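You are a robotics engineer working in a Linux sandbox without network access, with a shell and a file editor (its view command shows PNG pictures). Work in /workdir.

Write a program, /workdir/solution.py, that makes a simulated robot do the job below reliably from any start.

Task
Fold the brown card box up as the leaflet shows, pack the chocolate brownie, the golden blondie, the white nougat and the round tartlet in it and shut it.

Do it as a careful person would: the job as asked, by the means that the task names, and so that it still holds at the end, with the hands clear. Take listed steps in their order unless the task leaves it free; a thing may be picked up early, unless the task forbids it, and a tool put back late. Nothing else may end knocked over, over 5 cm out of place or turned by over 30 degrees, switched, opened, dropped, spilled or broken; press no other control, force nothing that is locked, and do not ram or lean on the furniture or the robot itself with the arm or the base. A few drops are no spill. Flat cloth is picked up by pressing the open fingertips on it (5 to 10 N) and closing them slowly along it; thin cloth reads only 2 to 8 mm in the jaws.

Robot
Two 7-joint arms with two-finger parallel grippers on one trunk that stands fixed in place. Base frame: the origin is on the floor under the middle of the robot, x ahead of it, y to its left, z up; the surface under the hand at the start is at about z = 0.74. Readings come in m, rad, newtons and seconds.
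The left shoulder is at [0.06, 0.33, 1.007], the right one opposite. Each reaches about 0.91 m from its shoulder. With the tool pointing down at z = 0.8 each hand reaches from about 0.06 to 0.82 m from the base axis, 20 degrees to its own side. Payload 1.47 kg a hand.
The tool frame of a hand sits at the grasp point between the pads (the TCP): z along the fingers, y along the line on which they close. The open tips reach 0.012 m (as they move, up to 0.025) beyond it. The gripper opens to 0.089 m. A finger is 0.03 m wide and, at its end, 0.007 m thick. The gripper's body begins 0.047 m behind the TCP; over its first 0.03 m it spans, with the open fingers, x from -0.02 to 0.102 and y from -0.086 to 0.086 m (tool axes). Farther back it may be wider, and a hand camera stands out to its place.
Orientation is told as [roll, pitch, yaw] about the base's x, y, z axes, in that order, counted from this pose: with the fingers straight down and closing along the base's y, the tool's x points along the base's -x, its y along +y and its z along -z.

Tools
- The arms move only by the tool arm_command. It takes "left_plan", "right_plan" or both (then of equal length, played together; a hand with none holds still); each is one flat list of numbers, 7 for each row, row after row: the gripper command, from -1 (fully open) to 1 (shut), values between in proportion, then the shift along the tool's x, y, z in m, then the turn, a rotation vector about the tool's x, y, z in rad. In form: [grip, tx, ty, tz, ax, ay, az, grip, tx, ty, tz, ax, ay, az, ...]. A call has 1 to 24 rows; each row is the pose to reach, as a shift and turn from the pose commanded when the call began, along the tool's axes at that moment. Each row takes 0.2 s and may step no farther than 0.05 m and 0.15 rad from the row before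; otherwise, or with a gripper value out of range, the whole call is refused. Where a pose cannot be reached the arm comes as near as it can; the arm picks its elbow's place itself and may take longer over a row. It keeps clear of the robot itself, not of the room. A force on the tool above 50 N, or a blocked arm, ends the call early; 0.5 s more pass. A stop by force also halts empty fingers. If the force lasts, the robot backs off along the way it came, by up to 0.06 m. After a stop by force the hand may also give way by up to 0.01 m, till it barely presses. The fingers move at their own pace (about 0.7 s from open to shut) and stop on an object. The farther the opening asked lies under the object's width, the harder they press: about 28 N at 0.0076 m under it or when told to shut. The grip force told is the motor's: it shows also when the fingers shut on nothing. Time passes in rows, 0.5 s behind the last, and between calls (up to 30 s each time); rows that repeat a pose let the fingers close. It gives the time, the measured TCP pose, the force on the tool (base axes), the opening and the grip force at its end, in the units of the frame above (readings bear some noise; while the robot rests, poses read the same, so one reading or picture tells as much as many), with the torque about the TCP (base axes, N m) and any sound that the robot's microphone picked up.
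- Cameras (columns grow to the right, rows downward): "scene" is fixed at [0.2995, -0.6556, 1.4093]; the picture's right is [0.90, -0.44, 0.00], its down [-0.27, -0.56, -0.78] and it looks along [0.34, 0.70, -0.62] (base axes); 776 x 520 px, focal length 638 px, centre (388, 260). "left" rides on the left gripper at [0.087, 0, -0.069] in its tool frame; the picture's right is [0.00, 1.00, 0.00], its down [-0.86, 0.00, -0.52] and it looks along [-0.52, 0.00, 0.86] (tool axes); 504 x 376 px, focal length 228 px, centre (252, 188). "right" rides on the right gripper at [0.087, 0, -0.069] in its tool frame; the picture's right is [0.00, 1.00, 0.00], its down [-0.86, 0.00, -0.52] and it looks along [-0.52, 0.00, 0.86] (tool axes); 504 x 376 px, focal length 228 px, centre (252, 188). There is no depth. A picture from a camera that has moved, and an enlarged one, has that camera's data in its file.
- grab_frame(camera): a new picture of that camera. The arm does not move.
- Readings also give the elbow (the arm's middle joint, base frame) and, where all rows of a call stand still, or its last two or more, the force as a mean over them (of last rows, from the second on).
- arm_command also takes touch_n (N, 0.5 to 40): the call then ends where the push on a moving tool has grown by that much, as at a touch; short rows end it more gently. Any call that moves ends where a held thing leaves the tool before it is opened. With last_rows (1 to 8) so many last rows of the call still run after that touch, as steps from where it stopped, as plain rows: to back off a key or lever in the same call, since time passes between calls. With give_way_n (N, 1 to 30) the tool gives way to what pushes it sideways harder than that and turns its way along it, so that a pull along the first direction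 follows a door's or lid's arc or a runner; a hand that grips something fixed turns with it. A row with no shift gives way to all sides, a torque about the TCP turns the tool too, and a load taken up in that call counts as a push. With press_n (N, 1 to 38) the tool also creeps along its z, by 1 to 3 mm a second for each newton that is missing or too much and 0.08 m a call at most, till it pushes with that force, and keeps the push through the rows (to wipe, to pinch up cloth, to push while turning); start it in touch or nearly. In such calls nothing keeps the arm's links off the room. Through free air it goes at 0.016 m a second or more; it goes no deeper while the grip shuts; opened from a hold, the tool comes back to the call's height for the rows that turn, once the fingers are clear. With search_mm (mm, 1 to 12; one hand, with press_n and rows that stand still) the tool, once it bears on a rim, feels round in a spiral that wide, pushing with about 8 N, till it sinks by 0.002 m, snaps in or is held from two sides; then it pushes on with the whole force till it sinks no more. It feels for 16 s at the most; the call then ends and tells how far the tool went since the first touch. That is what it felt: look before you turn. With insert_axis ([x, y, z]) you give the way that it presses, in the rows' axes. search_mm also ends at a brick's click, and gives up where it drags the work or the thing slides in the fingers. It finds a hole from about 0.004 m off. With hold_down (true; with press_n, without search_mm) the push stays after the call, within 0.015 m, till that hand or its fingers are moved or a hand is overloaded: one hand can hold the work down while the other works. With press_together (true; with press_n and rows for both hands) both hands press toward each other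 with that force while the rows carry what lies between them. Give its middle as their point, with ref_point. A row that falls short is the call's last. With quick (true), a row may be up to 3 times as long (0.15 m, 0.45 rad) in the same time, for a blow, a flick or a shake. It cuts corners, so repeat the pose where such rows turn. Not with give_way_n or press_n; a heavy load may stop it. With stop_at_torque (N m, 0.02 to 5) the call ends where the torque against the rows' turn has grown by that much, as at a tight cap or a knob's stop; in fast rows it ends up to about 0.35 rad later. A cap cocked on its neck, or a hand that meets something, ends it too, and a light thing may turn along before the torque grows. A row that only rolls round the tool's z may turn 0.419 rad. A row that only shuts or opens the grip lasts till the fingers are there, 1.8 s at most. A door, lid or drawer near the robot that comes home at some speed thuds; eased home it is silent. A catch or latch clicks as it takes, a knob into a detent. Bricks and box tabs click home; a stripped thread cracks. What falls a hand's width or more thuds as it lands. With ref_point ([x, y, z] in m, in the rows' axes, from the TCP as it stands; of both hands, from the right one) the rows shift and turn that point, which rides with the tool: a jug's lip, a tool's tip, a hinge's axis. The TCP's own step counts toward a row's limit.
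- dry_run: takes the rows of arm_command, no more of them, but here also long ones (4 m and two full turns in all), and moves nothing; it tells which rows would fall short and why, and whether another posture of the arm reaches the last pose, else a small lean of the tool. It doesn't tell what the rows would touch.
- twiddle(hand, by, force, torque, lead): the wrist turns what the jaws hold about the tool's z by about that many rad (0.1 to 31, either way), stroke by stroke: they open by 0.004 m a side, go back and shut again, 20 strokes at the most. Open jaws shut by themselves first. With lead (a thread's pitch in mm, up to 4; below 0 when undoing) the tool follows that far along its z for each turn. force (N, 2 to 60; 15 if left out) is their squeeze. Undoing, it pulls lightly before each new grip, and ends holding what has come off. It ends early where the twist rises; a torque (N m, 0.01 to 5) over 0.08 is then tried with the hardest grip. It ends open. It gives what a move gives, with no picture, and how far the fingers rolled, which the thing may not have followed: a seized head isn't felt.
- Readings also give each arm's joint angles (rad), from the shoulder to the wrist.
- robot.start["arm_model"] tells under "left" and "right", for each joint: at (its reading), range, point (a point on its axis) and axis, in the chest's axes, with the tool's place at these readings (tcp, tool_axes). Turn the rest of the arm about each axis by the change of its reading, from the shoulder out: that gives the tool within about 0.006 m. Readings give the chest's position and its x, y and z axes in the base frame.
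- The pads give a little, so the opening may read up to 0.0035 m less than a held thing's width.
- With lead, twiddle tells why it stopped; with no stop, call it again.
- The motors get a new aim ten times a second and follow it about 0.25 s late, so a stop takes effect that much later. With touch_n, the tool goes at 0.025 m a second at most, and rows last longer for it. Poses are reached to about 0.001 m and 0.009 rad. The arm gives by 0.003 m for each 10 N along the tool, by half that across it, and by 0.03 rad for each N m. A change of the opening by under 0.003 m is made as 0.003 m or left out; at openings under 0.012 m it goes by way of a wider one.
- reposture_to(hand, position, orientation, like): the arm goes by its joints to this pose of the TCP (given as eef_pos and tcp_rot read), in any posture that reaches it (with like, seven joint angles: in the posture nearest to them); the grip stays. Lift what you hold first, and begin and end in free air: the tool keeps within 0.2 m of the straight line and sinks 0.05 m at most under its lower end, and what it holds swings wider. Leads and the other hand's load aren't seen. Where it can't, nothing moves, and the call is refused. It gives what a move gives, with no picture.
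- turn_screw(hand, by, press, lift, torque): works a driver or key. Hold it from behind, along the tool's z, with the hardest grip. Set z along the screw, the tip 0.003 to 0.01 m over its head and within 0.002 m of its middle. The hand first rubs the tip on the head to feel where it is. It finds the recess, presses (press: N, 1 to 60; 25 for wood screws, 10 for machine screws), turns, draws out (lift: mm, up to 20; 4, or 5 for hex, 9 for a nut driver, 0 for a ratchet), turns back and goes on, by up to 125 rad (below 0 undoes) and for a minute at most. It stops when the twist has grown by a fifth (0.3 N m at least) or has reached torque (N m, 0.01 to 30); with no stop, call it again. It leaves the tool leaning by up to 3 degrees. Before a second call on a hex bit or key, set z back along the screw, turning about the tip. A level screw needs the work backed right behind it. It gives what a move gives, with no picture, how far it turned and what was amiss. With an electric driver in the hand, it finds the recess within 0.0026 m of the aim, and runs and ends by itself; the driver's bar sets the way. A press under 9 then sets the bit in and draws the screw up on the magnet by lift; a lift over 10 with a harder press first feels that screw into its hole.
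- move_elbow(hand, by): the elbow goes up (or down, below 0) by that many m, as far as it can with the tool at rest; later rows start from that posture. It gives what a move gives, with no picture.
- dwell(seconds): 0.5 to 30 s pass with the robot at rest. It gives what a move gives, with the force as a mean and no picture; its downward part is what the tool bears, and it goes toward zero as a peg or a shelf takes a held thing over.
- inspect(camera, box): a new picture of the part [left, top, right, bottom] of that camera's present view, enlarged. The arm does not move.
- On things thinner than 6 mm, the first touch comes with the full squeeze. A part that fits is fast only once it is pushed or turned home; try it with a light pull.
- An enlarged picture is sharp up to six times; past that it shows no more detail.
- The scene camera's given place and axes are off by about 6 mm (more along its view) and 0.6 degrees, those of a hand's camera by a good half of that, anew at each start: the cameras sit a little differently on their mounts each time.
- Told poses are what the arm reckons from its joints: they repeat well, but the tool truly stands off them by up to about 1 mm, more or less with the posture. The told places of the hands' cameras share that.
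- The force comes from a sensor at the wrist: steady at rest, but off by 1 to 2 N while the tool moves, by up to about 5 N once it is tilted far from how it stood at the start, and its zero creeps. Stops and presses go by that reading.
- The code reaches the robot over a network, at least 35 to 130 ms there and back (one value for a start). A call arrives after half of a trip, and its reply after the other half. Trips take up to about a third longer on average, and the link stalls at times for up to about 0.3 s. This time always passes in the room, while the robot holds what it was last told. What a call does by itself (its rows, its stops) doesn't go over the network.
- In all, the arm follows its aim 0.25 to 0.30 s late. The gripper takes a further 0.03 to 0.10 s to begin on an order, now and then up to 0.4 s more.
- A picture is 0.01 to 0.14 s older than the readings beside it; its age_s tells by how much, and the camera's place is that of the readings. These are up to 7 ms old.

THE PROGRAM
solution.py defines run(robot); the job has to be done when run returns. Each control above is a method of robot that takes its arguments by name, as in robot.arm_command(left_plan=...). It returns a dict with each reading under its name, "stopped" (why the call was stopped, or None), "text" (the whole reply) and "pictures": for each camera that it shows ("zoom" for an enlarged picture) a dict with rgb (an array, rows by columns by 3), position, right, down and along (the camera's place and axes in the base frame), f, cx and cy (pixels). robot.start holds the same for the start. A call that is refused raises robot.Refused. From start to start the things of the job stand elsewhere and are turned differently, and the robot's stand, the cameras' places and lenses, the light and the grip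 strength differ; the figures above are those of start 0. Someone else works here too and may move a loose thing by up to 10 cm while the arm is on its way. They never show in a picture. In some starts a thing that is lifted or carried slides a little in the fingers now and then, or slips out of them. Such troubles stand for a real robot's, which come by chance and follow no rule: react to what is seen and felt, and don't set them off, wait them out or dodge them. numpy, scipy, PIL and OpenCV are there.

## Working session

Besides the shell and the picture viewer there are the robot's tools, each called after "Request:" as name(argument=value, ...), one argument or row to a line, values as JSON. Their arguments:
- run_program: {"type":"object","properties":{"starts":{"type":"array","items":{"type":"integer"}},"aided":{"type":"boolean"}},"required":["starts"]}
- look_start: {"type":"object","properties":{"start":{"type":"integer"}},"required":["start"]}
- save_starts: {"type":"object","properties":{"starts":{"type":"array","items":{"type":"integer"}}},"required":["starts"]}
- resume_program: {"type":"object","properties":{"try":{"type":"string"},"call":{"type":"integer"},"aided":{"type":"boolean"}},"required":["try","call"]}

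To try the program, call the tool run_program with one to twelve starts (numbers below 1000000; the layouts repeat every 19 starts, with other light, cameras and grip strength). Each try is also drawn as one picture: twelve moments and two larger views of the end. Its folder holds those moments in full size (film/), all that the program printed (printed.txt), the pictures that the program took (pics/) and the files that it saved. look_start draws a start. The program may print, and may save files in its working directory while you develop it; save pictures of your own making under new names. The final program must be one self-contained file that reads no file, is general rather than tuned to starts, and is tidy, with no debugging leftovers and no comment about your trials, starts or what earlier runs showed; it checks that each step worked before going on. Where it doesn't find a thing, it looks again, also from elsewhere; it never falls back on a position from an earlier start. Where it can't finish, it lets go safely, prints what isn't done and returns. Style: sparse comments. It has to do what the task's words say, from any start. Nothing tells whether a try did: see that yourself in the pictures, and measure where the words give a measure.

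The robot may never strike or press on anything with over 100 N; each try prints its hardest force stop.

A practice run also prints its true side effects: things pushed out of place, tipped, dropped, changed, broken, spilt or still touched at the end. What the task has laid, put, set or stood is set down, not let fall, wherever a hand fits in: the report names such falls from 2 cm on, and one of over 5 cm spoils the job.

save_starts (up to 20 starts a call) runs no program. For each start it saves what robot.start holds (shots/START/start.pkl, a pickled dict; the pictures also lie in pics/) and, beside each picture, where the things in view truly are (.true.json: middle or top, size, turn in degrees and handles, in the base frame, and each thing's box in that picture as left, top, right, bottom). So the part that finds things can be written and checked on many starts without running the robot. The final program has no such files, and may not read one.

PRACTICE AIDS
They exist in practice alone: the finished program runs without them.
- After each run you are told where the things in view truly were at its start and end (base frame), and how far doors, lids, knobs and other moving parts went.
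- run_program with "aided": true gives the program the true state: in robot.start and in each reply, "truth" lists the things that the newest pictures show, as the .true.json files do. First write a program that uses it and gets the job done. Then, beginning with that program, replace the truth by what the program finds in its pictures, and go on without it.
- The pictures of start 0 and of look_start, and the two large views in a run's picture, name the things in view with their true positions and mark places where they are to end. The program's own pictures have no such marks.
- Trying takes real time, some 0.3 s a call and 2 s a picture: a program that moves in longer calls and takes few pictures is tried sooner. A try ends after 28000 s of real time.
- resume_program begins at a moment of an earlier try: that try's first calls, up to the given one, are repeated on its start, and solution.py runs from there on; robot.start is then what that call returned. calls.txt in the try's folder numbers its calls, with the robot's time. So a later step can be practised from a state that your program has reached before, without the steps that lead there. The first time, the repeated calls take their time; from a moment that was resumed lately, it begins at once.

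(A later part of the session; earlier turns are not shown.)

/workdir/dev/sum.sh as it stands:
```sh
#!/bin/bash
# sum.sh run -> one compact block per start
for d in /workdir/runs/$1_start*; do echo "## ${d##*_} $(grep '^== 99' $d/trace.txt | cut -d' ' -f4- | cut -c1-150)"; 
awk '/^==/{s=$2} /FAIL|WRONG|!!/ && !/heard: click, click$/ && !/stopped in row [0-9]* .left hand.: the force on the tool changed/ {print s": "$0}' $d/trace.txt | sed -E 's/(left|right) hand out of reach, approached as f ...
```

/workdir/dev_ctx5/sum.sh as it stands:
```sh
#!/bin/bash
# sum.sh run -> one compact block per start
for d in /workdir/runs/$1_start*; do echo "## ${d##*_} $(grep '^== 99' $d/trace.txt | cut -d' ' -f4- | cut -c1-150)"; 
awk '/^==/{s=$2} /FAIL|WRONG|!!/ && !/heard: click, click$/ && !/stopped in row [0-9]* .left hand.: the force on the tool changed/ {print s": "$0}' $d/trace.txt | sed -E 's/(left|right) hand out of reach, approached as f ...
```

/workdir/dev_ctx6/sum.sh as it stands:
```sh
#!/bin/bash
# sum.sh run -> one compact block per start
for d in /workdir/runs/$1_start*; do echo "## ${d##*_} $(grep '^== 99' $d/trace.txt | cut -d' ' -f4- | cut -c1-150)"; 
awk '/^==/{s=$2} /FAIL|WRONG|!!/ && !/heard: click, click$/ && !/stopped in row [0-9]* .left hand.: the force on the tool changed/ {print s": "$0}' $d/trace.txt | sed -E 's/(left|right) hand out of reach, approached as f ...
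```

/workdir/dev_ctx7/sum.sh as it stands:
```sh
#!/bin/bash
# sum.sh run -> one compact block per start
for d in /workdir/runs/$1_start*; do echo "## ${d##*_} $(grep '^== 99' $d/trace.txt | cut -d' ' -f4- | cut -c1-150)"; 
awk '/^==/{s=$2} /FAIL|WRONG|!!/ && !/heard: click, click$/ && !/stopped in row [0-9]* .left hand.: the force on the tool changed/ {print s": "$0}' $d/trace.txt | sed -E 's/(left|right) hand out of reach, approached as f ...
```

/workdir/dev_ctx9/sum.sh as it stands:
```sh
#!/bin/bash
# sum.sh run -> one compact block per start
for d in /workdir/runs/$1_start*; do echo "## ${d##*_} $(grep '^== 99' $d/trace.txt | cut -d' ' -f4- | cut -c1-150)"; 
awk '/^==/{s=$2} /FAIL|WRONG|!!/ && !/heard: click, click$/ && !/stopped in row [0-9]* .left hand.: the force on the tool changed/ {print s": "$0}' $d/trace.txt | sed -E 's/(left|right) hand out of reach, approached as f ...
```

Request:
run_program(
  starts=[153,3,1,2,4,6,8,11],
  aided=true,
)

```text
start 153: the program ran to its end; ended at 907 s after 538 calls; force stops 0; side effects: none; picture: runs/083_start153/film.png
truly, at the start (base frame, m): brown card box middle [0.587, -0.208, 0.741], turned 154.0 degrees; chocolate brownie middle [0.429, 0.156, 0.76], turned -23.0 degrees; brown card box inside top [0.586, -0.209, 0.743], turned 154.0 degrees; golden blondie middle [0.509, 0.116, 0.76], turned -33.0 degrees; white nougat middle [0.47, 0.237, 0.76], turned -30.0 degrees; round tartlet middle [0.55, 0.196, 0.76], turned -27.0 degrees; brown card box back wall middle [0.543, -0.297, 0.741], turned to -0.0 degrees (shut 90.0, open 0.0); brown card box right back ear middle [0.446, -0.248, 0.741], turned to 0.0 degrees (shut 90.0, open 0.0); brown card box right side middle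 [0.489, -0.16, 0.741], turned to 0.0 degrees (shut 90.0, open 0.0); brown card box lid middle [0.502, -0.381, 0.741], turned to 0.0 degrees (shut 90.0, open 0.0); brown card box right lid wing middle [0.412, -0.34, 0.741], turned to 0.0 degrees (shut 90.0, open 0.0); brown card box left back ear middle [0.641, -0.344, 0.741], turned to 0.0 degrees (shut 90.0, open 0.0); brown card box left side middle [0.685, -0.256, 0.741], turned to 0.0 degrees (shut 90.0, open 0.0); brown card box left lid wing middle [0.59, -0.428, 0.741], turned to 0.0 degrees (shut 90.0, open 0.0); brown card box front wall middle [0.631, -0.119, 0.741], turned to -0.0 degrees (shut 90.0, open 0.0); square board middle [0.49, 0.176, 0.745], turned -27.0 degrees
truly, at the end (base frame, m): brown card box inside top [0.476, -0.166, 0.743], turned -104.0 degrees; square board middle [0.488, 0.18, 0.745], turned -28.0 degrees; brown card box right side middle [0.453, -0.25, 0.764], turned to 89.7 degrees (shut 90.0, open 0.0); brown card box right lid wing middle [0.457, -0.247, 0.766], turned to 87.6 degrees (shut 90.0, open 0.0); brown card box right back ear middle [0.529, -0.242, 0.764], turned to 93.8 degrees (shut 90.0, open 0.0); brown card box right front ear middle [0.389, -0.204, 0.764], turned to 89.6 degrees (shut 90.0, open 0.0); brown card box lid middle [0.479, -0.167, 0.783], turned to 93.3 degrees (shut 90.0, open 0.0); brown card box left side middle [0.495, -0.082, 0.764], turned to 89.7 degrees (shut 90.0, open 0.0); brown card box left lid wing middle [0.497, -0.086, 0.766], turned to 87.6 degrees (shut 90.0, open 0.0); brown card box wall top middle [0.403, -0.148, 0.787], turned to 89.3 degrees (shut 90.0, open 0.0); brown card box back wall middle [0.549, -0.184, 0.764],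 turned to 89.3 degrees (shut 90.0, open 0.0); brown card box inner wall middle [0.406, -0.149, 0.764], turned to 89.8 degrees (shut 90.0, open 0.0); brown card box lid flap middle [0.41, -0.15, 0.762], turned to 86.7 degrees (shut 90.0, open 0.0); brown card box front wall middle [0.399, -0.147, 0.764], turned to 89.3 degrees (shut 90.0, open 0.0)
truly, parts that move: brown card box back wall turns from 90 (shut) to 0 (open) degrees: -0 at the start, -2.1 to 90.7 on the way, 89.3 at the end; brown card box right back ear turns from 90 (shut) to 0 (open) degrees: 0 at the start, -16.8 to 161.2 on the way, 93.8 at the end; brown card box right side turns from 90 (shut) to 0 (open) degrees: 0 at the start, -0.1 to 142 on the way, 89.7 at the end; brown card box lid turns from 90 (shut) to 0 (open) degrees: 0 at the start, -2 to 93.3 on the way, 93.3 at the end; brown card box right lid wing turns from 90 (shut) to 0 (open) degrees: 0 at the start, 0 to 101.6 on the way, 87.6 at the end; brown card box left back ear turns from 90 (shut) to 0 (open) degrees: 0 at the start, -9.1 to 160.9 on the way, 94.5 at the end; brown card box left side turns from 90 (shut) to 0 (open) degrees: 0 at the start, 0 to 138.8 on the way, 89.7 at the end; brown card box left lid wing turns from 90 (shut) to 0 (open) degrees: 0 at the start, 0 to 94.3 on the way, 87.6 at the end
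t=907 bw=89 fw=89 iw=90 lbe=94 lfe=90 llw=88 ls=90 lid=93 lf=87 rbe=94 rfe=90 rlw=88 rs=90 wt=89 [42, 37, 13] [-33, 34, 13] [35, -25, 13] [-33, -29, 13]

start 3: the program ran to its end; ended at 799 s after 461 calls; force stops 0; side effects: none; picture: runs/083_start3/film.png
truly, at the start (base frame, m): brown card box middle [0.493, -0.055, 0.741], turned -148.0 degrees; chocolate brownie middle [0.401, 0.326, 0.76], turned -67.0 degrees; brown card box inside top [0.494, -0.056, 0.743], turned -148.0 degrees; golden blondie middle [0.43, 0.241, 0.76], turned -77.0 degrees; white nougat middle [0.486, 0.356, 0.76], turned -74.0 degrees; round tartlet middle [0.515, 0.27, 0.76], turned -71.0 degrees; square board middle [0.458, 0.298, 0.745], turned -71.0 degrees; brown card box front wall middle [0.44, 0.029, 0.741], turned to -0.0 degrees (shut 90.0, open 0.0); brown card box wall top middle [0.426, 0.051, 0.741], turned to -0.0 degrees (shut 90.0, open 0.0); brown card box inner wall middle [0.413, 0.073, 0.741], turned to 0.0 degrees (shut 90.0, open 0.0); brown card box right front ear middle [0.347, -0.027, 0.741], turned to -0.0 degrees (shut 90.0, open 0.0); brown card box right side middle [0.4, -0.113, 0.741], turned to 0.0 degrees (shut 90.0, open 0.0); brown card box left front ear middle [0.531, 0.089, 0.741], turned to -0.0 degrees (shut 90.0, open 0.0); brown card box left side middle [0.585, 0.003, 0.741], turned to 0.0 degrees (shut 90.0, open 0.0); brown card box back wall middle [0.546, -0.139, 0.741], turned to -0.0 degrees (shut 90.0, open 0.0); brown card box right back ear middle [0.453, -0.196, 0.741], turned to 0.0 degrees (shut 90.0, open 0.0)
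truly, at the end (base frame, m): brown card box inside top [0.473, -0.166, 0.743], turned -105.0 degrees; square board middle [0.458, 0.298, 0.745], turned -71.0 degrees; brown card box right side middle [0.45, -0.249, 0.764], turned to 89.6 degrees (shut 90.0, open 0.0); brown card box right lid wing middle [0.453, -0.246, 0.766], turned to 87.6 degrees (shut 90.0, open 0.0); brown card box right back ear middle [0.525, -0.243, 0.764], turned to 94.4 degrees (shut 90.0, open 0.0); brown card box right front ear middle [0.386, -0.203, 0.764], turned to 89.6 degrees (shut 90.0, open 0.0); brown card box lid middle [0.476, -0.166, 0.783], turned to 92.3 degrees (shut 90.0, open 0.0); brown card box left side middle [0.494, -0.081, 0.764], turned to 89.6 degrees (shut 90.0, open 0.0); brown card box left lid wing middle [0.495, -0.086, 0.766], turned to 87.6 degrees (shut 90.0, open 0.0); brown card box wall top middle [0.4, -0.147, 0.787], turned to 89.4 degrees (shut 90.0, open 0.0); brown card box back wall middle [0.546, -0.185, 0.764], turned to 90.4 degrees (shut 90.0, open 0.0); brown card box inner wall middle [0.404, -0.148, 0.764], turned to 89.7 degrees (shut 90.0, open 0.0); brown card box lid flap middle [0.407, -0.148, 0.762], turned to 88.0 degrees (shut 90.0, open 0.0); brown card box front wall middle [0.397, -0.146, 0.764], turned to 89.3 degrees (shut 90.0, open 0.0); yellow prep bowl middle [0.646, -0.763, 0.764], turned 90.0 degrees
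truly, parts that move: brown card box front wall turns from 90 (shut) to 0 (open) degrees: -0 at the start, -0.1 to 91.2 on the way, 89.3 at the end; brown card box wall top turns from 90 (shut) to 0 (open) degrees: -0 at the start, -0 to 93.8 on the way, 89.4 at the end; brown card box inner wall turns from 90 (shut) to 0 (open) degrees: 0 at the start, 0 to 123.6 on the way, 89.7 at the end; brown card box right front ear turns from 90 (shut) to 0 (open) degrees: -0 at the start, -13.2 to 148.6 on the way, 89.6 at the end; brown card box right side turns from 90 (shut) to 0 (open) degrees: 0 at the start, 0 to 140.7 on the way, 89.6 at the end; brown card box left front ear turns from 90 (shut) to 0 (open) degrees: -0 at the start, -13.2 to 148.9 on the way, 89.6 at the end; brown card box left side turns from 90 (shut) to 0 (open) degrees: 0 at the start, 0 to 140.7 on the way, 89.6 at the end; brown card box back wall turns from 90 (shut) to 0 (open) degrees: -0 at the start, -2.1 to 90.7 on the way, 90.4 at the end
t=799 bw=90 fw=89 iw=90 lbe=94 lfe=90 llw=88 ls=90 lid=92 lf=88 rbe=94 rfe=90 rlw=88 rs=90 wt=89 [35, 35, 13] [-33, 33, 13] [35, -21, 13] [-34, -25, 13]

start 1: the program ran to its end; ended at 854 s after 506 calls; force stops 1, the hardest at 50 N; side effects: none; picture: runs/083_start1/film.png
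truly, at the start (base frame, m): brown card box middle [0.587, -0.208, 0.741], turned 154.0 degrees; chocolate brownie middle [0.429, 0.156, 0.76], turned -23.0 degrees; brown card box inside top [0.586, -0.209, 0.743], turned 154.0 degrees; golden blondie middle [0.509, 0.116, 0.76], turned -33.0 degrees; white nougat middle [0.47, 0.237, 0.76], turned -30.0 degrees; round tartlet middle [0.55, 0.196, 0.76], turned -27.0 degrees; brown card box right back ear middle [0.446, -0.248, 0.741], turned to 0.0 degrees (shut 90.0, open 0.0); brown card box right side middle [0.489, -0.16, 0.741], turned to 0.0 degrees (shut 90.0, open 0.0); brown card box right lid wing middle [0.412, -0.34, 0.741], turned to 0.0 degrees (shut 90.0, open 0.0); brown card box back wall middle [0.543, -0.297, 0.741], turned to -0.0 degrees (shut 90.0, open 0.0); brown card box right front ear middle [0.534, -0.068, 0.741], turned to -0.0 degrees (shut 90.0, open 0.0); brown card box lid middle [0.502, -0.381, 0.741], turned to 0.0 degrees (shut 90.0, open 0.0); square board middle [0.49, 0.176, 0.745], turned -27.0 degrees; brown card box front wall middle [0.631, -0.119, 0.741], turned to -0.0 degrees (shut 90.0, open 0.0); brown card box wall top middle [0.642, -0.096, 0.741], turned to -0.0 degrees (shut 90.0, open 0.0); brown card box lid flap middle [0.462, -0.462, 0.741], turned to 0.0 degrees (shut 90.0, open 0.0)
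truly, at the end (base frame, m): brown card box inside top [0.472, -0.163, 0.743], turned -105.0 degrees; square board middle [0.49, 0.176, 0.745], turned -27.0 degrees; brown card box right side middle [0.448, -0.247, 0.764], turned to 89.6 degrees (shut 90.0, open 0.0); brown card box right lid wing middle [0.452, -0.244, 0.766], turned to 87.6 degrees (shut 90.0, open 0.0); brown card box right back ear middle [0.523, -0.241, 0.764], turned to 94.3 degrees (shut 90.0, open 0.0); brown card box right front ear middle [0.384, -0.2, 0.764], turned to 89.6 degrees (shut 90.0, open 0.0); brown card box left side middle [0.492, -0.079, 0.764], turned to 89.6 degrees (shut 90.0, open 0.0); brown card box lid middle [0.475, -0.164, 0.783], turned to 92.7 degrees (shut 90.0, open 0.0); brown card box left lid wing middle [0.494, -0.084, 0.766], turned to 87.6 degrees (shut 90.0, open 0.0); brown card box wall top middle [0.399, -0.144, 0.787], turned to 89.4 degrees (shut 90.0, open 0.0); brown card box back wall middle [0.544, -0.183, 0.764], turned to 89.9 degrees (shut 90.0, open 0.0); brown card box inner wall middle [0.403, -0.145, 0.764], turned to 89.7 degrees (shut 90.0, open 0.0); brown card box lid flap middle [0.406, -0.146, 0.762], turned to 87.4 degrees (shut 90.0, open 0.0); brown card box front wall middle [0.396, -0.143, 0.764], turned to 89.3 degrees (shut 90.0, open 0.0)
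truly, parts that move: brown card box right back ear turns from 90 (shut) to 0 (open) degrees: 0 at the start, -16.2 to 161.6 on the way, 94.3 at the end; brown card box right side turns from 90 (shut) to 0 (open) degrees: 0 at the start, 0 to 141.8 on the way, 89.6 at the end; brown card box right lid wing turns from 90 (shut) to 0 (open) degrees: 0 at the start, 0 to 95.6 on the way, 87.6 at the end; brown card box back wall turns from 90 (shut) to 0 (open) degrees: -0 at the start, -2.1 to 90.7 on the way, 89.9 at the end; brown card box right front ear turns from 90 (shut) to 0 (open) degrees: -0 at the start, -16.2 to 148.5 on the way, 89.6 at the end; brown card box lid turns from 90 (shut) to 0 (open) degrees: 0 at the start, -1.7 to 92.7 on the way, 92.7 at the end; brown card box front wall turns from 90 (shut) to 0 (open) degrees: -0 at the start, -0.1 to 91.1 on the way, 89.3 at the end; brown card box wall top turns from 90 (shut) to 0 (open) degrees: -0 at the start, -0 to 93.8 on the way, 89.4 at the end
t=854 bw=90 fw=89 iw=90 lbe=94 lfe=90 llw=88 ls=90 lid=93 lf=87 rbe=94 rfe=90 rlw=88 rs=90 wt=89 [35, 36, 13] [-33, 34, 13] [35, -20, 13] [-30, -26, 13]

start 2: the program ran to its end; ended at 745 s after 426 calls; force stops 0; side effects: none; picture: runs/083_start2/film.png
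truly, at the start (base frame, m): brown card box middle [0.539, -0.055, 0.741], turned -86.0 degrees; chocolate brownie middle [0.549, 0.183, 0.76], turned 7.0 degrees; brown card box inside top [0.541, -0.055, 0.743], turned -86.0 degrees; golden blondie middle [0.639, 0.188, 0.76], turned -3.0 degrees; white nougat middle [0.544, 0.273, 0.76], turned 0.0 degrees; round tartlet middle [0.633, 0.278, 0.76], turned 3.0 degrees; brown card box inner wall middle [0.389, -0.064, 0.741], turned to -0.0 degrees (shut 90.0, open 0.0); brown card box wall top middle [0.414, -0.063, 0.741], turned to -0.0 degrees (shut 90.0, open 0.0); brown card box front wall middle [0.44, -0.061, 0.741], turned to -0.0 degrees (shut 90.0, open 0.0); brown card box right front ear middle [0.445, -0.17, 0.741], turned to -0.0 degrees (shut 90.0, open 0.0); brown card box left front ear middle [0.431, 0.048, 0.741], turned to -0.0 degrees (shut 90.0, open 0.0); square board middle [0.591, 0.231, 0.745], turned 3.0 degrees; brown card box right side middle [0.546, -0.164, 0.741], turned to 0.0 degrees (shut 90.0, open 0.0); brown card box left side middle [0.533, 0.054, 0.741], turned to 0.0 degrees (shut 90.0, open 0.0); brown card box back wall middle [0.638, -0.049, 0.741], turned to -0.0 degrees (shut 90.0, open 0.0); brown card box right back ear middle [0.645, -0.158, 0.741], turned to 0.0 degrees (shut 90.0, open 0.0)
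truly, at the end (base frame, m): brown card box middle [0.513, -0.175, 0.741], turned -105.0 degrees; brown card box inside top [0.515, -0.175, 0.743], turned -105.0 degrees; square board middle [0.591, 0.231, 0.745], turned 3.0 degrees; brown card box right side middle [0.491, -0.259, 0.764], turned to 89.6 degrees (shut 90.0, open 0.0); brown card box right lid wing middle [0.495, -0.256, 0.766], turned to 87.6 degrees (shut 90.0, open 0.0); brown card box right front ear middle [0.427, -0.213, 0.764], turned to 89.6 degrees (shut 90.0, open 0.0); brown card box right back ear middle [0.567, -0.252, 0.764], turned to 94.3 degrees (shut 90.0, open 0.0); brown card box lid middle [0.518, -0.176, 0.783], turned to 92.8 degrees (shut 90.0, open 0.0); brown card box wall top middle [0.442, -0.156, 0.787], turned to 89.3 degrees (shut 90.0, open 0.0); brown card box inner wall middle [0.446, -0.157, 0.764], turned to 89.8 degrees (shut 90.0, open 0.0); brown card box front wall middle [0.439, -0.156, 0.764], turned to 89.4 degrees (shut 90.0, open 0.0); brown card box lid flap middle [0.449, -0.158, 0.762], turned to 87.4 degrees (shut 90.0, open 0.0); brown card box left side middle [0.535, -0.091, 0.764], turned to 89.6 degrees (shut 90.0, open 0.0); brown card box left lid wing middle [0.537, -0.096, 0.766], turned to 87.6 degrees (shut 90.0, open 0.0); brown card box back wall middle [0.587, -0.194, 0.764], turned to 89.9 degrees (shut 90.0, open 0.0)
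truly, parts that move: brown card box inner wall turns from 90 (shut) to 0 (open) degrees: -0 at the start, -0 to 123.7 on the way, 89.8 at the end; brown card box wall top turns from 90 (shut) to 0 (open) degrees: -0 at the start, -0 to 93.8 on the way, 89.3 at the end; brown card box front wall turns from 90 (shut) to 0 (open) degrees: -0 at the start, -0.1 to 92 on the way, 89.4 at the end; brown card box right front ear turns from 90 (shut) to 0 (open) degrees: -0 at the start, -14.6 to 147.9 on the way, 89.6 at the end; brown card box left front ear turns from 90 (shut) to 0 (open) degrees: -0 at the start, -7.6 to 148.4 on the way, 89.6 at the end; brown card box right side turns from 90 (shut) to 0 (open) degrees: 0 at the start, 0 to 141.4 on the way, 89.6 at the end; brown card box left side turns from 90 (shut) to 0 (open) degrees: 0 at the start, 0 to 138.1 on the way, 89.6 at the end; brown card box back wall turns from 90 (shut) to 0 (open) degrees: -0 at the start, -2.1 to 90.7 on the way, 89.9 at the end
t=745 bw=90 fw=89 iw=90 lbe=94 lfe=90 llw=88 ls=90 lid=93 lf=87 rbe=94 rfe=90 rlw=88 rs=90 wt=89 [33, 28, 13] [-35, 28, 13] [32, -24, 13] [-34, -30, 13]

start 4: the program ran to its end; ended at 791 s after 464 calls; force stops 0; side effects: none; picture: runs/083_start4/film.png
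truly, at the start (base frame, m): brown card box middle [0.55, -0.148, 0.741], turned -176.0 degrees; chocolate brownie middle [0.402, 0.298, 0.76], turned -36.0 degrees; brown card box inside top [0.55, -0.15, 0.743], turned -176.0 degrees; golden blondie middle [0.47, 0.24, 0.76], turned -46.0 degrees; white nougat middle [0.459, 0.367, 0.76], turned -43.0 degrees; round tartlet middle [0.528, 0.309, 0.76], turned -40.0 degrees; brown card box right side middle [0.441, -0.155, 0.741], turned to 0.0 degrees (shut 90.0, open 0.0); brown card box right front ear middle [0.435, -0.054, 0.741], turned to -0.0 degrees (shut 90.0, open 0.0); brown card box front wall middle [0.544, -0.049, 0.741], turned to -0.0 degrees (shut 90.0, open 0.0); brown card box wall top middle [0.542, -0.023, 0.741], turned to -0.0 degrees (shut 90.0, open 0.0); brown card box right back ear middle [0.447, -0.254, 0.741], turned to 0.0 degrees (shut 90.0, open 0.0); brown card box inner wall middle [0.54, 0.002, 0.741], turned to 0.0 degrees (shut 90.0, open 0.0); square board middle [0.465, 0.304, 0.745], turned -40.0 degrees; brown card box back wall middle [0.556, -0.247, 0.741], turned to -0.0 degrees (shut 90.0, open 0.0); brown card box left side middle [0.659, -0.141, 0.741], turned to 0.0 degrees (shut 90.0, open 0.0); brown card box left front ear middle [0.652, -0.04, 0.741], turned to -0.0 degrees (shut 90.0, open 0.0)
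truly, at the end (base frame, m): brown card box inside top [0.476, -0.167, 0.743], turned -104.0 degrees; square board middle [0.465, 0.304, 0.745], turned -40.0 degrees; brown card box right side middle [0.453, -0.251, 0.764], turned to 89.7 degrees (shut 90.0, open 0.0); brown card box right lid wing middle [0.457, -0.248, 0.766], turned to 87.6 degrees (shut 90.0, open 0.0); brown card box right back ear middle [0.529, -0.244, 0.764], turned to 93.7 degrees (shut 90.0, open 0.0); brown card box right front ear middle [0.389, -0.205, 0.764], turned to 89.6 degrees (shut 90.0, open 0.0); brown card box lid middle [0.479, -0.168, 0.783], turned to 92.9 degrees (shut 90.0, open 0.0); brown card box left side middle [0.496, -0.083, 0.764], turned to 89.6 degrees (shut 90.0, open 0.0); brown card box left lid wing middle [0.498, -0.087, 0.766], turned to 87.6 degrees (shut 90.0, open 0.0); brown card box wall top middle [0.403, -0.149, 0.787], turned to 89.5 degrees (shut 90.0, open 0.0); brown card box back wall middle [0.549, -0.186, 0.764], turned to 89.7 degrees (shut 90.0, open 0.0); brown card box inner wall middle [0.407, -0.15, 0.764], turned to 89.6 degrees (shut 90.0, open 0.0); brown card box lid flap middle [0.41, -0.15, 0.762], turned to 87.2 degrees (shut 90.0, open 0.0); brown card box front wall middle [0.4, -0.148, 0.764], turned to 89.3 degrees (shut 90.0, open 0.0); yellow prep bowl middle [0.646, -0.763, 0.764], turned 90.0 degrees
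truly, parts that move: brown card box right side turns from 90 (shut) to 0 (open) degrees: 0 at the start, 0 to 142.8 on the way, 89.7 at the end; brown card box right front ear turns from 90 (shut) to 0 (open) degrees: -0 at the start, -18.7 to 149.2 on the way, 89.6 at the end; brown card box front wall turns from 90 (shut) to 0 (open) degrees: -0 at the start, -0.1 to 92.3 on the way, 89.3 at the end; brown card box wall top turns from 90 (shut) to 0 (open) degrees: -0 at the start, -0 to 93.8 on the way, 89.5 at the end; brown card box right back ear turns from 90 (shut) to 0 (open) degrees: 0 at the start, -18.7 to 160.5 on the way, 93.7 at the end; brown card box inner wall turns from 90 (shut) to 0 (open) degrees: 0 at the start, 0 to 124.2 on the way, 89.6 at the end; brown card box back wall turns from 90 (shut) to 0 (open) degrees: -0 at the start, -2.1 to 90.6 on the way, 89.7 at the end; brown card box left side turns from 90 (shut) to 0 (open) degrees: 0 at the start, 0 to 138.2 on the way, 89.6 at the end
t=791 bw=90 fw=89 iw=90 lbe=91 lfe=90 llw=88 ls=90 lid=93 lf=87 rbe=94 rfe=90 rlw=88 rs=90 wt=90 [36, 35, 13] [-33, 24, 13] [33, -23, 13] [-33, -33, 13]

start 6: the program ran to its end; ended at 875 s after 530 calls; force stops 0; side effects: none; picture: runs/083_start6/film.png
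truly, at the start (base frame, m): brown card box middle [0.559, -0.205, 0.741], turned 149.0 degrees; chocolate brownie middle [0.738, 0.231, 0.76], turned 142.0 degrees; brown card box inside top [0.558, -0.206, 0.743], turned 149.0 degrees; golden blondie middle [0.672, 0.292, 0.76], turned 132.0 degrees; white nougat middle [0.678, 0.165, 0.76], turned 135.0 degrees; round tartlet middle [0.611, 0.225, 0.76], turned 138.0 degrees; square board middle [0.675, 0.228, 0.745], turned 138.0 degrees; brown card box right side middle [0.465, -0.149, 0.741], turned to 0.0 degrees (shut 90.0, open 0.0); brown card box right back ear middle [0.415, -0.233, 0.741], turned to 0.0 degrees (shut 90.0, open 0.0); brown card box right front ear middle [0.518, -0.061, 0.741], turned to -0.0 degrees (shut 90.0, open 0.0); brown card box back wall middle [0.508, -0.29, 0.741], turned to -0.0 degrees (shut 90.0, open 0.0); brown card box front wall middle [0.61, -0.12, 0.741], turned to -0.0 degrees (shut 90.0, open 0.0); brown card box right lid wing middle [0.373, -0.322, 0.741], turned to 0.0 degrees (shut 90.0, open 0.0); brown card box wall top middle [0.623, -0.097, 0.741], turned to -0.0 degrees (shut 90.0, open 0.0); brown card box inner wall middle [0.637, -0.076, 0.741], turned to 0.0 degrees (shut 90.0, open 0.0); brown card box lid middle [0.46, -0.371, 0.741], turned to -0.0 degrees (shut 90.0, open 0.0)
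truly, at the end (base frame, m): brown card box inside top [0.514, -0.175, 0.743], turned -105.0 degrees; brown card box right side middle [0.49, -0.258, 0.764], turned to 89.7 degrees (shut 90.0, open 0.0); brown card box right lid wing middle [0.495, -0.255, 0.766], turned to 87.6 degrees (shut 90.0, open 0.0); brown card box right front ear middle [0.427, -0.212, 0.764], turned to 89.6 degrees (shut 90.0, open 0.0); brown card box right back ear middle [0.566, -0.252, 0.764], turned to 94.5 degrees (shut 90.0, open 0.0); square board middle [0.675, 0.228, 0.745], turned 138.0 degrees; brown card box lid middle [0.518, -0.176, 0.783], turned to 93.3 degrees (shut 90.0, open 0.0); brown card box wall top middle [0.441, -0.155, 0.787], turned to 89.3 degrees (shut 90.0, open 0.0); brown card box inner wall middle [0.445, -0.156, 0.764], turned to 89.8 degrees (shut 90.0, open 0.0); brown card box left side middle [0.535, -0.091, 0.764], turned to 89.7 degrees (shut 90.0, open 0.0); brown card box lid flap middle [0.449, -0.157, 0.762], turned to 86.8 degrees (shut 90.0, open 0.0); brown card box front wall middle [0.438, -0.155, 0.764], turned to 89.4 degrees (shut 90.0, open 0.0); brown card box left lid wing middle [0.537, -0.095, 0.766], turned to 87.6 degrees (shut 90.0, open 0.0); brown card box back wall middle [0.587, -0.194, 0.764], turned to 89.3 degrees (shut 90.0, open 0.0)
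truly, parts that move: brown card box right side turns from 90 (shut) to 0 (open) degrees: 0 at the start, 0 to 141 on the way, 89.7 at the end; brown card box right back ear turns from 90 (shut) to 0 (open) degrees: 0 at the start, -13.7 to 161.1 on the way, 94.5 at the end; brown card box right front ear turns from 90 (shut) to 0 (open) degrees: -0 at the start, -13.7 to 148.4 on the way, 89.6 at the end; brown card box back wall turns from 90 (shut) to 0 (open) degrees: -0 at the start, -2.1 to 90.7 on the way, 89.3 at the end; brown card box front wall turns from 90 (shut) to 0 (open) degrees: -0 at the start, -0.1 to 91.9 on the way, 89.4 at the end; brown card box right lid wing turns from 90 (shut) to 0 (open) degrees: 0 at the start, 0 to 96.8 on the way, 87.6 at the end; brown card box wall top turns from 90 (shut) to 0 (open) degrees: -0 at the start, -0.1 to 93.6 on the way, 89.3 at the end; brown card box inner wall turns from 90 (shut) to 0 (open) degrees: 0 at the start, 0 to 124.6 on the way, 89.8 at the end
t=875 bw=89 fw=89 iw=90 lbe=95 lfe=90 llw=88 ls=90 lid=93 lf=87 rbe=94 rfe=90 rlw=88 rs=90 wt=89 [34, 37, 13] [-34, 27, 13] [34, -22, 13] [-33, -30, 13]

start 8: the program ran to its end; ended at 804 s after 447 calls; force stops 0; side effects: none; picture: runs/083_start8/film.png
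truly, at the start (base frame, m): brown card box middle [0.484, -0.279, 0.741], turned -8.0 degrees; chocolate brownie middle [0.554, 0.122, 0.76], turned 57.0 degrees; brown card box inside top [0.484, -0.277, 0.743], turned -8.0 degrees; golden blondie middle [0.609, 0.193, 0.76], turned 47.0 degrees; white nougat middle [0.483, 0.176, 0.76], turned 50.0 degrees; round tartlet middle [0.537, 0.248, 0.76], turned 53.0 degrees; brown card box left back ear middle [0.389, -0.166, 0.741], turned to 0.0 degrees (shut 90.0, open 0.0); brown card box left side middle [0.376, -0.264, 0.741], turned to 0.0 degrees (shut 90.0, open 0.0); brown card box back wall middle [0.497, -0.18, 0.741], turned to -0.0 degrees (shut 90.0, open 0.0); brown card box left lid wing middle [0.412, -0.071, 0.741], turned to 0.0 degrees (shut 90.0, open 0.0); brown card box lid middle [0.51, -0.087, 0.741], turned to 0.0 degrees (shut 90.0, open 0.0); brown card box left front ear middle [0.362, -0.365, 0.741], turned to -0.0 degrees (shut 90.0, open 0.0); square board middle [0.546, 0.185, 0.745], turned 53.0 degrees; brown card box front wall middle [0.471, -0.377, 0.741], turned to -0.0 degrees (shut 90.0, open 0.0); brown card box right back ear middle [0.605, -0.195, 0.741], turned to 0.0 degrees (shut 90.0, open 0.0); brown card box right side middle [0.592, -0.293, 0.741], turned to 0.0 degrees (shut 90.0, open 0.0)
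truly, at the end (base frame, m): brown card box inside top [0.474, -0.166, 0.743], turned -105.0 degrees; square board middle [0.546, 0.185, 0.745], turned 53.0 degrees; brown card box right side middle [0.45, -0.249, 0.764], turned to 89.7 degrees (shut 90.0, open 0.0); brown card box right lid wing middle [0.454, -0.246, 0.766], turned to 87.6 degrees (shut 90.0, open 0.0); brown card box right back ear middle [0.525, -0.243, 0.764], turned to 93.9 degrees (shut 90.0, open 0.0); brown card box right front ear middle [0.386, -0.202, 0.764], turned to 89.6 degrees (shut 90.0, open 0.0); brown card box lid middle [0.477, -0.167, 0.783], turned to 93.5 degrees (shut 90.0, open 0.0); brown card box left side middle [0.494, -0.082, 0.764], turned to 89.7 degrees (shut 90.0, open 0.0); brown card box left lid wing middle [0.497, -0.086, 0.766], turned to 87.6 degrees (shut 90.0, open 0.0); brown card box wall top middle [0.401, -0.146, 0.787], turned to 89.1 degrees (shut 90.0, open 0.0); brown card box back wall middle [0.546, -0.185, 0.764], turned to 89.2 degrees (shut 90.0, open 0.0); brown card box inner wall middle [0.405, -0.147, 0.764], turned to 90.0 degrees (shut 90.0, open 0.0); brown card box lid flap middle [0.408, -0.148, 0.762], turned to 86.5 degrees (shut 90.0, open 0.0); brown card box front wall middle [0.398, -0.145, 0.764], turned to 89.3 degrees (shut 90.0, open 0.0)
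truly, parts that move: brown card box left back ear turns from 90 (shut) to 0 (open) degrees: 0 at the start, -10.7 to 161.5 on the way, 93.9 at the end; brown card box left side turns from 90 (shut) to 0 (open) degrees: 0 at the start, 0 to 139.5 on the way, 89.7 at the end; brown card box back wall turns from 90 (shut) to 0 (open) degrees: -0 at the start, -2.1 to 90.7 on the way, 89.2 at the end; brown card box left lid wing turns from 90 (shut) to 0 (open) degrees: 0 at the start, 0 to 97 on the way, 87.6 at the end; brown card box lid turns from 90 (shut) to 0 (open) degrees: 0 at the start, -1.8 to 93.5 on the way, 93.5 at the end; brown card box left front ear turns from 90 (shut) to 0 (open) degrees: -0 at the start, -10.7 to 148.7 on the way, 89.6 at the end; brown card box front wall turns from 90 (shut) to 0 (open) degrees: -0 at the start, -0.1 to 91.2 on the way, 89.3 at the end; brown card box right back ear turns from 90 (shut) to 0 (open) degrees: 0 at the start, -14.1 to 161 on the way, 93.9 at the end
t=804 bw=89 fw=89 iw=90 lbe=94 lfe=90 llw=88 ls=90 lid=94 lf=86 rbe=94 rfe=90 rlw=88 rs=90 wt=89 [34, 22, 13] [-33, 27, 13] [34, -30, 13] [-33, -32, 13]

start 11: the program ran to its end; ended at 230 s after 186 calls; force stops 0; side effects: none; picture: runs/083_start11/film.png
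truly, at the start (base frame, m): brown card box middle [0.436, -0.214, 0.741], turned -126.0 degrees; chocolate brownie middle [0.378, 0.179, 0.76], turned -58.0 degrees; brown card box inside top [0.438, -0.215, 0.743], turned -126.0 degrees; golden blondie middle [0.42, 0.099, 0.76], turned -68.0 degrees; white nougat middle [0.457, 0.221, 0.76], turned -65.0 degrees; round tartlet middle [0.499, 0.142, 0.76], turned -62.0 degrees; brown card box back wall middle [0.516, -0.273, 0.741], turned to -0.0 degrees (shut 90.0, open 0.0); brown card box left side middle [0.501, -0.126, 0.741], turned to 0.0 degrees (shut 90.0, open 0.0); brown card box left back ear middle [0.58, -0.185, 0.741], turned to 0.0 degrees (shut 90.0, open 0.0); square board middle [0.439, 0.16, 0.745], turned -62.0 degrees; brown card box front wall middle [0.356, -0.156, 0.741], turned to -0.0 degrees (shut 90.0, open 0.0); brown card box right side middle [0.372, -0.303, 0.741], turned to 0.0 degrees (shut 90.0, open 0.0); brown card box right back ear middle [0.452, -0.361, 0.741], turned to 0.0 degrees (shut 90.0, open 0.0); brown card box left front ear middle [0.418, -0.066, 0.741], turned to -0.0 degrees (shut 90.0, open 0.0); brown card box wall top middle [0.335, -0.141, 0.741], turned to -0.0 degrees (shut 90.0, open 0.0); brown card box lid middle [0.592, -0.328, 0.741], turned to 0.0 degrees (shut 90.0, open 0.0)
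truly, at the end (base frame, m): brown card box middle [0.443, -0.166, 0.742], turned -114.0 degrees; chocolate brownie middle [0.378, 0.179, 0.76], turned -58.0 degrees; brown card box inside top [0.444, -0.167, 0.743], turned -114.0 degrees; golden blondie middle [0.42, 0.099, 0.76], turned -68.0 degrees; white nougat middle [0.457, 0.221, 0.76], turned -65.0 degrees; round tartlet middle [0.499, 0.142, 0.76], turned -62.0 degrees; square board middle [0.439, 0.16, 0.745], turned -62.0 degrees; brown card box left front ear middle [0.394, -0.025, 0.742], turned to 0.0 degrees (shut 90.0, open 0.0); brown card box right side middle [0.398, -0.266, 0.742], turned to 0.0 degrees (shut 90.0, open 0.0); brown card box left side middle [0.487, -0.066, 0.742], turned to 0.0 degrees (shut 90.0, open 0.0); brown card box front wall middle [0.352, -0.126, 0.742], turned to 0.0 degrees (shut 90.0, open 0.0); brown card box right front ear middle [0.305, -0.224, 0.742], turned to 0.0 degrees (shut 90.0, open 0.0); brown card box wall top middle [0.328, -0.115, 0.742], turned to -0.0 degrees (shut 90.0, open 0.0); brown card box back wall middle [0.533, -0.206, 0.742], turned to -0.0 degrees (shut 90.0, open 0.0); brown card box right back ear middle [0.489, -0.306, 0.742], turned to 0.0 degrees (shut 90.0, open 0.0); brown card box inner wall middle [0.305, -0.105, 0.741], turned to 0.0 degrees (shut 90.0, open 0.0)
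truly, parts that move: brown card box back wall turns from 90 (shut) to 0 (open) degrees: -0 at the start, -0 to -0 on the way, -0 at the end; brown card box left side turns from 90 (shut) to 0 (open) degrees: 0 at the start, 0 to 0 on the way, 0 at the end; brown card box left back ear turns from 90 (shut) to 0 (open) degrees: 0 at the start, 0 to 0 on the way, 0 at the end; brown card box front wall turns from 90 (shut) to 0 (open) degrees: -0 at the start, -0 to -0 on the way, 0 at the end; brown card box right side turns from 90 (shut) to 0 (open) degrees: 0 at the start, 0 to 0 on the way, 0 at the end; brown card box right back ear turns from 90 (shut) to 0 (open) degrees: 0 at the start, 0 to 0 on the way, 0 at the end; brown card box left front ear turns from 90 (shut) to 0 (open) degrees: -0 at the start, -0 to -0 on the way, 0 at the end; brown card box wall top turns from 90 (shut) to 0 (open) degrees: -0 at the start, -0 to -0 on the way, -0 at the end
Gave up laying the blank out the views of the blank do not agree
t=230  [-291, -201, 20] [-234, -131, 20] [-361, -146, 20] [-305, -76, 20]
```

```bash
cd /workdir; cp dev/cand3.py solution.py; dev/sum.sh 083 14; cut -c1-200 runs/083_start11/trace.txt | head -80
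```

```text
## start1 call 506 t=854 bw=90 fw=89 iw=90 lbe=94 lfe=90 llw=88 ls=90 lid=93 lf=87 rbe=94 rfe=90 rlw=88 rs=90 wt=89 [0.47, -0.163, 0.741] -105.0
0: 41 drag:806<bring:817 !! stopped in row 2 (left hand): the force on the tool passed its limit at 50 N (the readings
0: FAIL a hand has run into something
6: 261 roll_front:990<f:1521 fw=88 iw=110 !! stopped in row 3 (left hand): the held thing left the tool; the commanded pose is now the 
6: 263 roll_front:990<f:1521 fw=90 iw=118 ls=84 wt=12 !! stopped in row 3 (left hand): the held thing left the tool; the commanded pose is now the 
8: !! SHOVE (0, -0.018) slot [0.034 0.033]
8: FAIL check
9: !! SHOVE (0, -0.018) slot [-0.034 0.033]
9: FAIL check
10: !! SHOVE (0, 0) slot [ 0.034 -0.027]
11: !! SHOVE (0, 0) slot [-0.034 -0.027]
12: 471 both:1293<wings_in:1297 llw=86 lid=37 rlw=90 !! stopped in row 11 (right hand): the held thing left the tool; the commanded pose is now th
## start11 call 186 t=230  [0.443, -0.166, 0.742] -114.0
0: FAIL the views of the blank do not agree
## start153 call 538 t=907 bw=89 fw=89 iw=90 lbe=94 lfe=90 llw=88 ls=90 lid=93 lf=87 rbe=94 rfe=90 rlw=88 rs=90 wt=89 [0.474, -0.166, 0.741] -104.0
8: !! SHOVE (0, -0.018) slot [0.034 0.033]
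8: FAIL check
9: !! SHOVE (np.float64(0.016), -0.006) slot [-0.034 0.033]
9: FAIL check
10: !! SHOVE (0, 0) slot [ 0.034 -0.027]
11: !! SHOVE (0, 0) slot [-0.034 -0.027]
12: 494 both:1293<wings_in:1297 llw=88 lid=37 rlw=95 !! stopped in row 11 (left hand): the held thing left the tool; the commanded pose is now the
12: WRONG gauge lid 89 93
## start2 call 426 t=745 bw=90 fw=89 iw=90 lbe=94 lfe=90 llw=88 ls=90 lid=93 lf=87 rbe=94 rfe=90 rlw=88 rs=90 wt=89 [0.513, -0.175, 0.741] -105.0
6: 203 roll_front:990<f:1521 fw=90 iw=98 !! stopped in row 3 (left hand): the held thing left the tool; the commanded pose is now the 
8: !! SHOVE (0, -0.0105) slot [0.034 0.033]
9: !! SHOVE (0, -0.0105) slot [-0.034 0.033]
10: !! SHOVE (0, 0) slot [ 0.034 -0.032]
11: !! SHOVE (0, 0) slot [-0.034 -0.032]
12: 376 both:1293<wings_in:1297 llw=90 lid=39 rlw=92 !! stopped in row 12 (left hand): the held thing left the tool; the commanded pose is now the
## start3 call 461 t=799 bw=90 fw=89 iw=90 lbe=94 lfe=90 llw=88 ls=90 lid=92 lf=88 rbe=94 rfe=90 rlw=88 rs=90 wt=89 [0.472, -0.165, 0.741] -105.0
8: !! SHOVE (0, -0.018) slot [0.034 0.033]
8: FAIL check
9: !! SHOVE (0, -0.018) slot [-0.034 0.033]
9: FAIL check
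10: !! SHOVE (0, 0) slot [ 0.034 -0.027]
11: !! SHOVE (0, 0) slot [-0.034 -0.027]
12: 426 both:1293<wings_in:1297 llw=89 rlw=90 !! stopped in row 7 (left hand): the held thing left the tool; the commanded pose is now the 
## start4 call 464 t=791 bw=90 fw=89 iw=90 lbe=91 lfe=90 llw=88 ls=90 lid=93 lf=87 rbe=94 rfe=90 rlw=88 rs=90 wt=90 [0.474, -0.167, 0.741] -104.0
6: 236 roll_front:990<f:1521 iw=83 lfe=93 rfe=92 !! stopped in row 2 (left hand): the held thing left the tool; the commanded pose is now the 
6: 238 roll_front:990<f:1521 iw=94 rfe=91 !! stopped in row 3 (left hand): the held thing left the tool; the commanded pose is now the 
6: 240 roll_front:990<f:1521 iw=109 lfe=89 ls=84 rfe=89 !! stopped in row 3 (left hand): the held thing left the tool; the commanded pose is now the 
8: !! SHOVE (0, -0.018) slot [0.034 0.033]
8: FAIL check
9: !! SHOVE (0, -0.0105) slot [-0.034 0.033]
10: !! SHOVE (0, 0) slot [ 0.034 -0.027]
11: !! SHOVE (0, 0) slot [-0.034 -0.033]
12: 429 both:1293<wings_in:1297 llw=86 rlw=91 !! stopped in row 8 (right hand): the held thing left the tool; the commanded pose is now the
## start6 call 530 t=875 bw=89 fw=89 iw=90 lbe=95 lfe=90 llw=88 ls=90 lid=93 lf=87 rbe=94 rfe=90 rlw=88 rs=90 wt=89 [0.512, -0.174, 0.741] -105.0
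6: 269 roll_front:990<f:1521 iw=109 !! stopped in row 3 (left hand): the held thing left the tool; the commanded pose is now the 
8: !! SHOVE (0, -0.018) slot [0.034 0.033]
8: FAIL check
9: !! SHOVE (0, -0.0105) slot [-0.034 0.033]
10: !! SHOVE (np.float64(-0.016), 0) slot [ 0.034 -0.027]
10: FAIL check
11: !! SHOVE (0, 0) slot [-0.034 -0.031]
11: 451 carry_bake:1218<carry_bake:1548 !! stopped in row 1 (left hand): the held thing left the tool; the commanded pose is now the 
12: 480 both:1293<wings_in:1297 llw=86 lid=38 rlw=88 !! stopped in row 11 (right hand): the held thing left the tool; the commanded pose is now th
12: WRONG gauge lid 89 93
## start8 call 447 t=804 bw=89 fw=89 iw=90 lbe=94 lfe=90 llw=88 ls=90 lid=94 lf=86 rbe=94 rfe=90 rlw=88 rs=90 wt=89 [0.472, -0.165, 0.741] -105.0
6: 235 roll_front:990<f:1521 fw=89 iw=112 !! stopped in row 3 (left hand): the held thing left the tool; the commanded pose is now the 
8: !! SHOVE (0, -0.0105) slot [0.034 0.033]
9: !! SHOVE (0, -0.0105) slot [-0.034 0.033]
10: !! SHOVE (0, 0) slot [ 0.034 -0.035]
10: 367 carry_bake:1224<carry_bake:1548 !! stopped in row 12 (left hand): the held thing left the tool; the commanded pose is now the
11: !! SHOVE (0, 0) slot [-0.034 -0.031]
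12: 412 both:1293<wings_in:1297 llw=88 lid=36 rlw=89 !! stopped in row 10 (left hand): the held thing left the tool; the commanded pose is now the
12: WRONG gauge lid 89 94
== 0 laying the blank out call 0 t=0  [0.436, -0.214, 0.741] -126.0
JOINTS [2.1, -0.6, -1.6, 1.8, -0.6, 1.3, -2.5] [1.3, -0.2, -1.0, 2.1, -0.2, 1.2, -2.7]
STATE {"i": 0, "n": 0, "clock": 0.0, "B": [0.55, -0.15, 0.74, -100], "folds": "{}", "room": [null, null, null], "mount": {"left": [0.0, 0.0, 0.0, 0.0, 0.0, 0.0], "right": [0.0, 0.0, 0.0, 0.0, 0.0, 0.0
1 survey:665<lay_out:1360 
2 survey:665<lay_out:1360 
3 overview:637<survey:666 
4 overview:637<survey:666 
5 overview:637<survey:666 
8 overview:637<find_box:645 
9 overview:637<find_box:645 
11 drag:787<bring:817  |l[0,0,0] w0.0 g20.0 |r[0,0,-1] w0.0 g22.5
12 drag:788<bring:817  |l[0,0,0] w0.0 g20.1 |r[0,0,-1] w0.0 g22.4
13 drag:790<bring:817  |l[0,0,0] w0.0 g19.9 |r[0,0,0] w0.0 g22.6
14 bear:267<drag:793  |l[-1,-1,5] w0.0 g22.1 |r[0,1,0] w0.0 g22.7
15 bear:267<drag:793  |l[0,-1,8] w0.0 g22.2 |r[0,0,0] w0.0 g22.7
16 bear:267<drag:793  |l[0,-1,7] w0.0 g21.9 |r[2,-1,7] w0.0 g22.4
17 bear:267<drag:793  |l[0,-1,7] w0.0 g22.2 |r[0,-2,8] w0.0 g21.6
18 bear:267<drag:793  |l[0,-1,7] w0.0 g21.8 |r[1,0,7] w0.0 g22.0
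19 drag:806<bring:817  |l[0,-1,7] w0.0 g21.9 |r[1,-1,7] w0.0 g21.8
20 drag:806<bring:817 box[0.437,-0.21,0.742]-125/0 |l[2,2,8] w0.0 g22.0 |r[4,1,8] w0.0 g21.5
21 drag:806<bring:817 box[0.438,-0.203,0.742]-123/0 |l[2,2,7] w0.0 g22.2 |r[4,1,6] w0.0 g22.0
22 drag:806<bring:817 box[0.438,-0.197,0.742]-121/0 |l[2,2,7] w0.0 g22.1 |r[4,-1,8] w0.0 g21.8
23 drag:806<bring:817 box[0.439,-0.191,0.742]-120/0 |l[2,2,9] w0.0 g22.4 |r[4,-1,9] w0.0 g21.6
24 drag:806<bring:817 box[0.44,-0.185,0.742]-118/0 |l[2,2,8] w0.0 g22.4 |r[3,0,7] w0.0 g22.6
25 drag:806<bring:817 box[0.441,-0.179,0.742]-117/0 |l[3,1,9] w0.0 g21.9 |r[4,-1,8] w0.0 g21.9
26 drag:806<bring:817 box[0.442,-0.173,0.742]-115/0 |l[2,2,7] w0.0 g22.1 |r[3,0,7] w0.0 g21.8
27 drag:806<bring:817 box[0.443,-0.167,0.742]-114/0 |l[3,2,7] w0.0 g21.7 |r[4,0,7] w0.0 g21.9
28 drag:809<bring:817  |l[0,0,0] w0.0 g20.1 |r[0,0,0] w0.0 g22.6
29 bring:818<lay_out:1361  |l[0,0,0] w0.0 g20.3 |r[0,0,0] w0.0 g22.8
30 bring:818<lay_out:1361  |r[0,0,0] w0.0 g22.5
31 bring:818<lay_out:1361  |r[0,0,0] w0.0 g22.1
32 overview:637<find_box:645 
33 overview:637<find_box:645 
35 calibrate:682<lay_out:1362 
38 calibrate:682<lay_out:1362 
41 calibrate:682<lay_out:1362 
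44 calibrate:688<lay_out:1362 
45 calibrate:688<lay_out:1362 
46 overview:637<find_box:645 
47 overview:637<find_box:645 
49 calibrate:682<lay_out:1362 
52 calibrate:682<lay_out:1362 
55 calibrate:682<lay_out:1362 
58 calibrate:688<lay_out:1362 
59 calibrate:688<lay_out:1362 
60 overview:637<find_box:645 
61 overview:637<find_box:645 
63 calibrate:682<lay_out:1362 
66 calibrate:682<lay_out:1362 
69 calibrate:682<lay_out:1362 
72 calibrate:688<lay_out:1362 
73 calibrate:688<lay_out:1362 
74 overview:637<find_box:645 
75 overview:637<find_box:645 
FAIL the views of the blank do not agree
77 back_off:243<withdraw:247 
78 back_off:243<withdraw:247 
79 survey:665<lay_out:1360 
80 survey:665<lay_out:1360 
81 overview:637<survey:666 
82 overview:637<survey:666 
83 overview:637<survey:666 
86 overview:637<find_box:645 
87 overview:637<find_box:645 
89 calibrate:682<lay_out:1362 
92 calibrate:682<lay_out:1362 
95 calibrate:682<lay_out:1362 
98 calibrate:688<lay_out:1362 
99 calibrate:688<lay_out:1362 
100 overview:637<find_box:645 
101 overview:637<find_box:645 
103 calibrate:682<lay_out:1362 
106 calibrate:682<lay_out:1362 
109 calibrate:682<lay_out:1362 
112 calibrate:688<lay_out:1362 
113 calibrate:688<lay_out:1362 
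114 overview:637<find_box:645 
115 overview:637<find_box:645 
117 calibrate:682<lay_out:1362 
120 calibrate:682<lay_out:1362 
```

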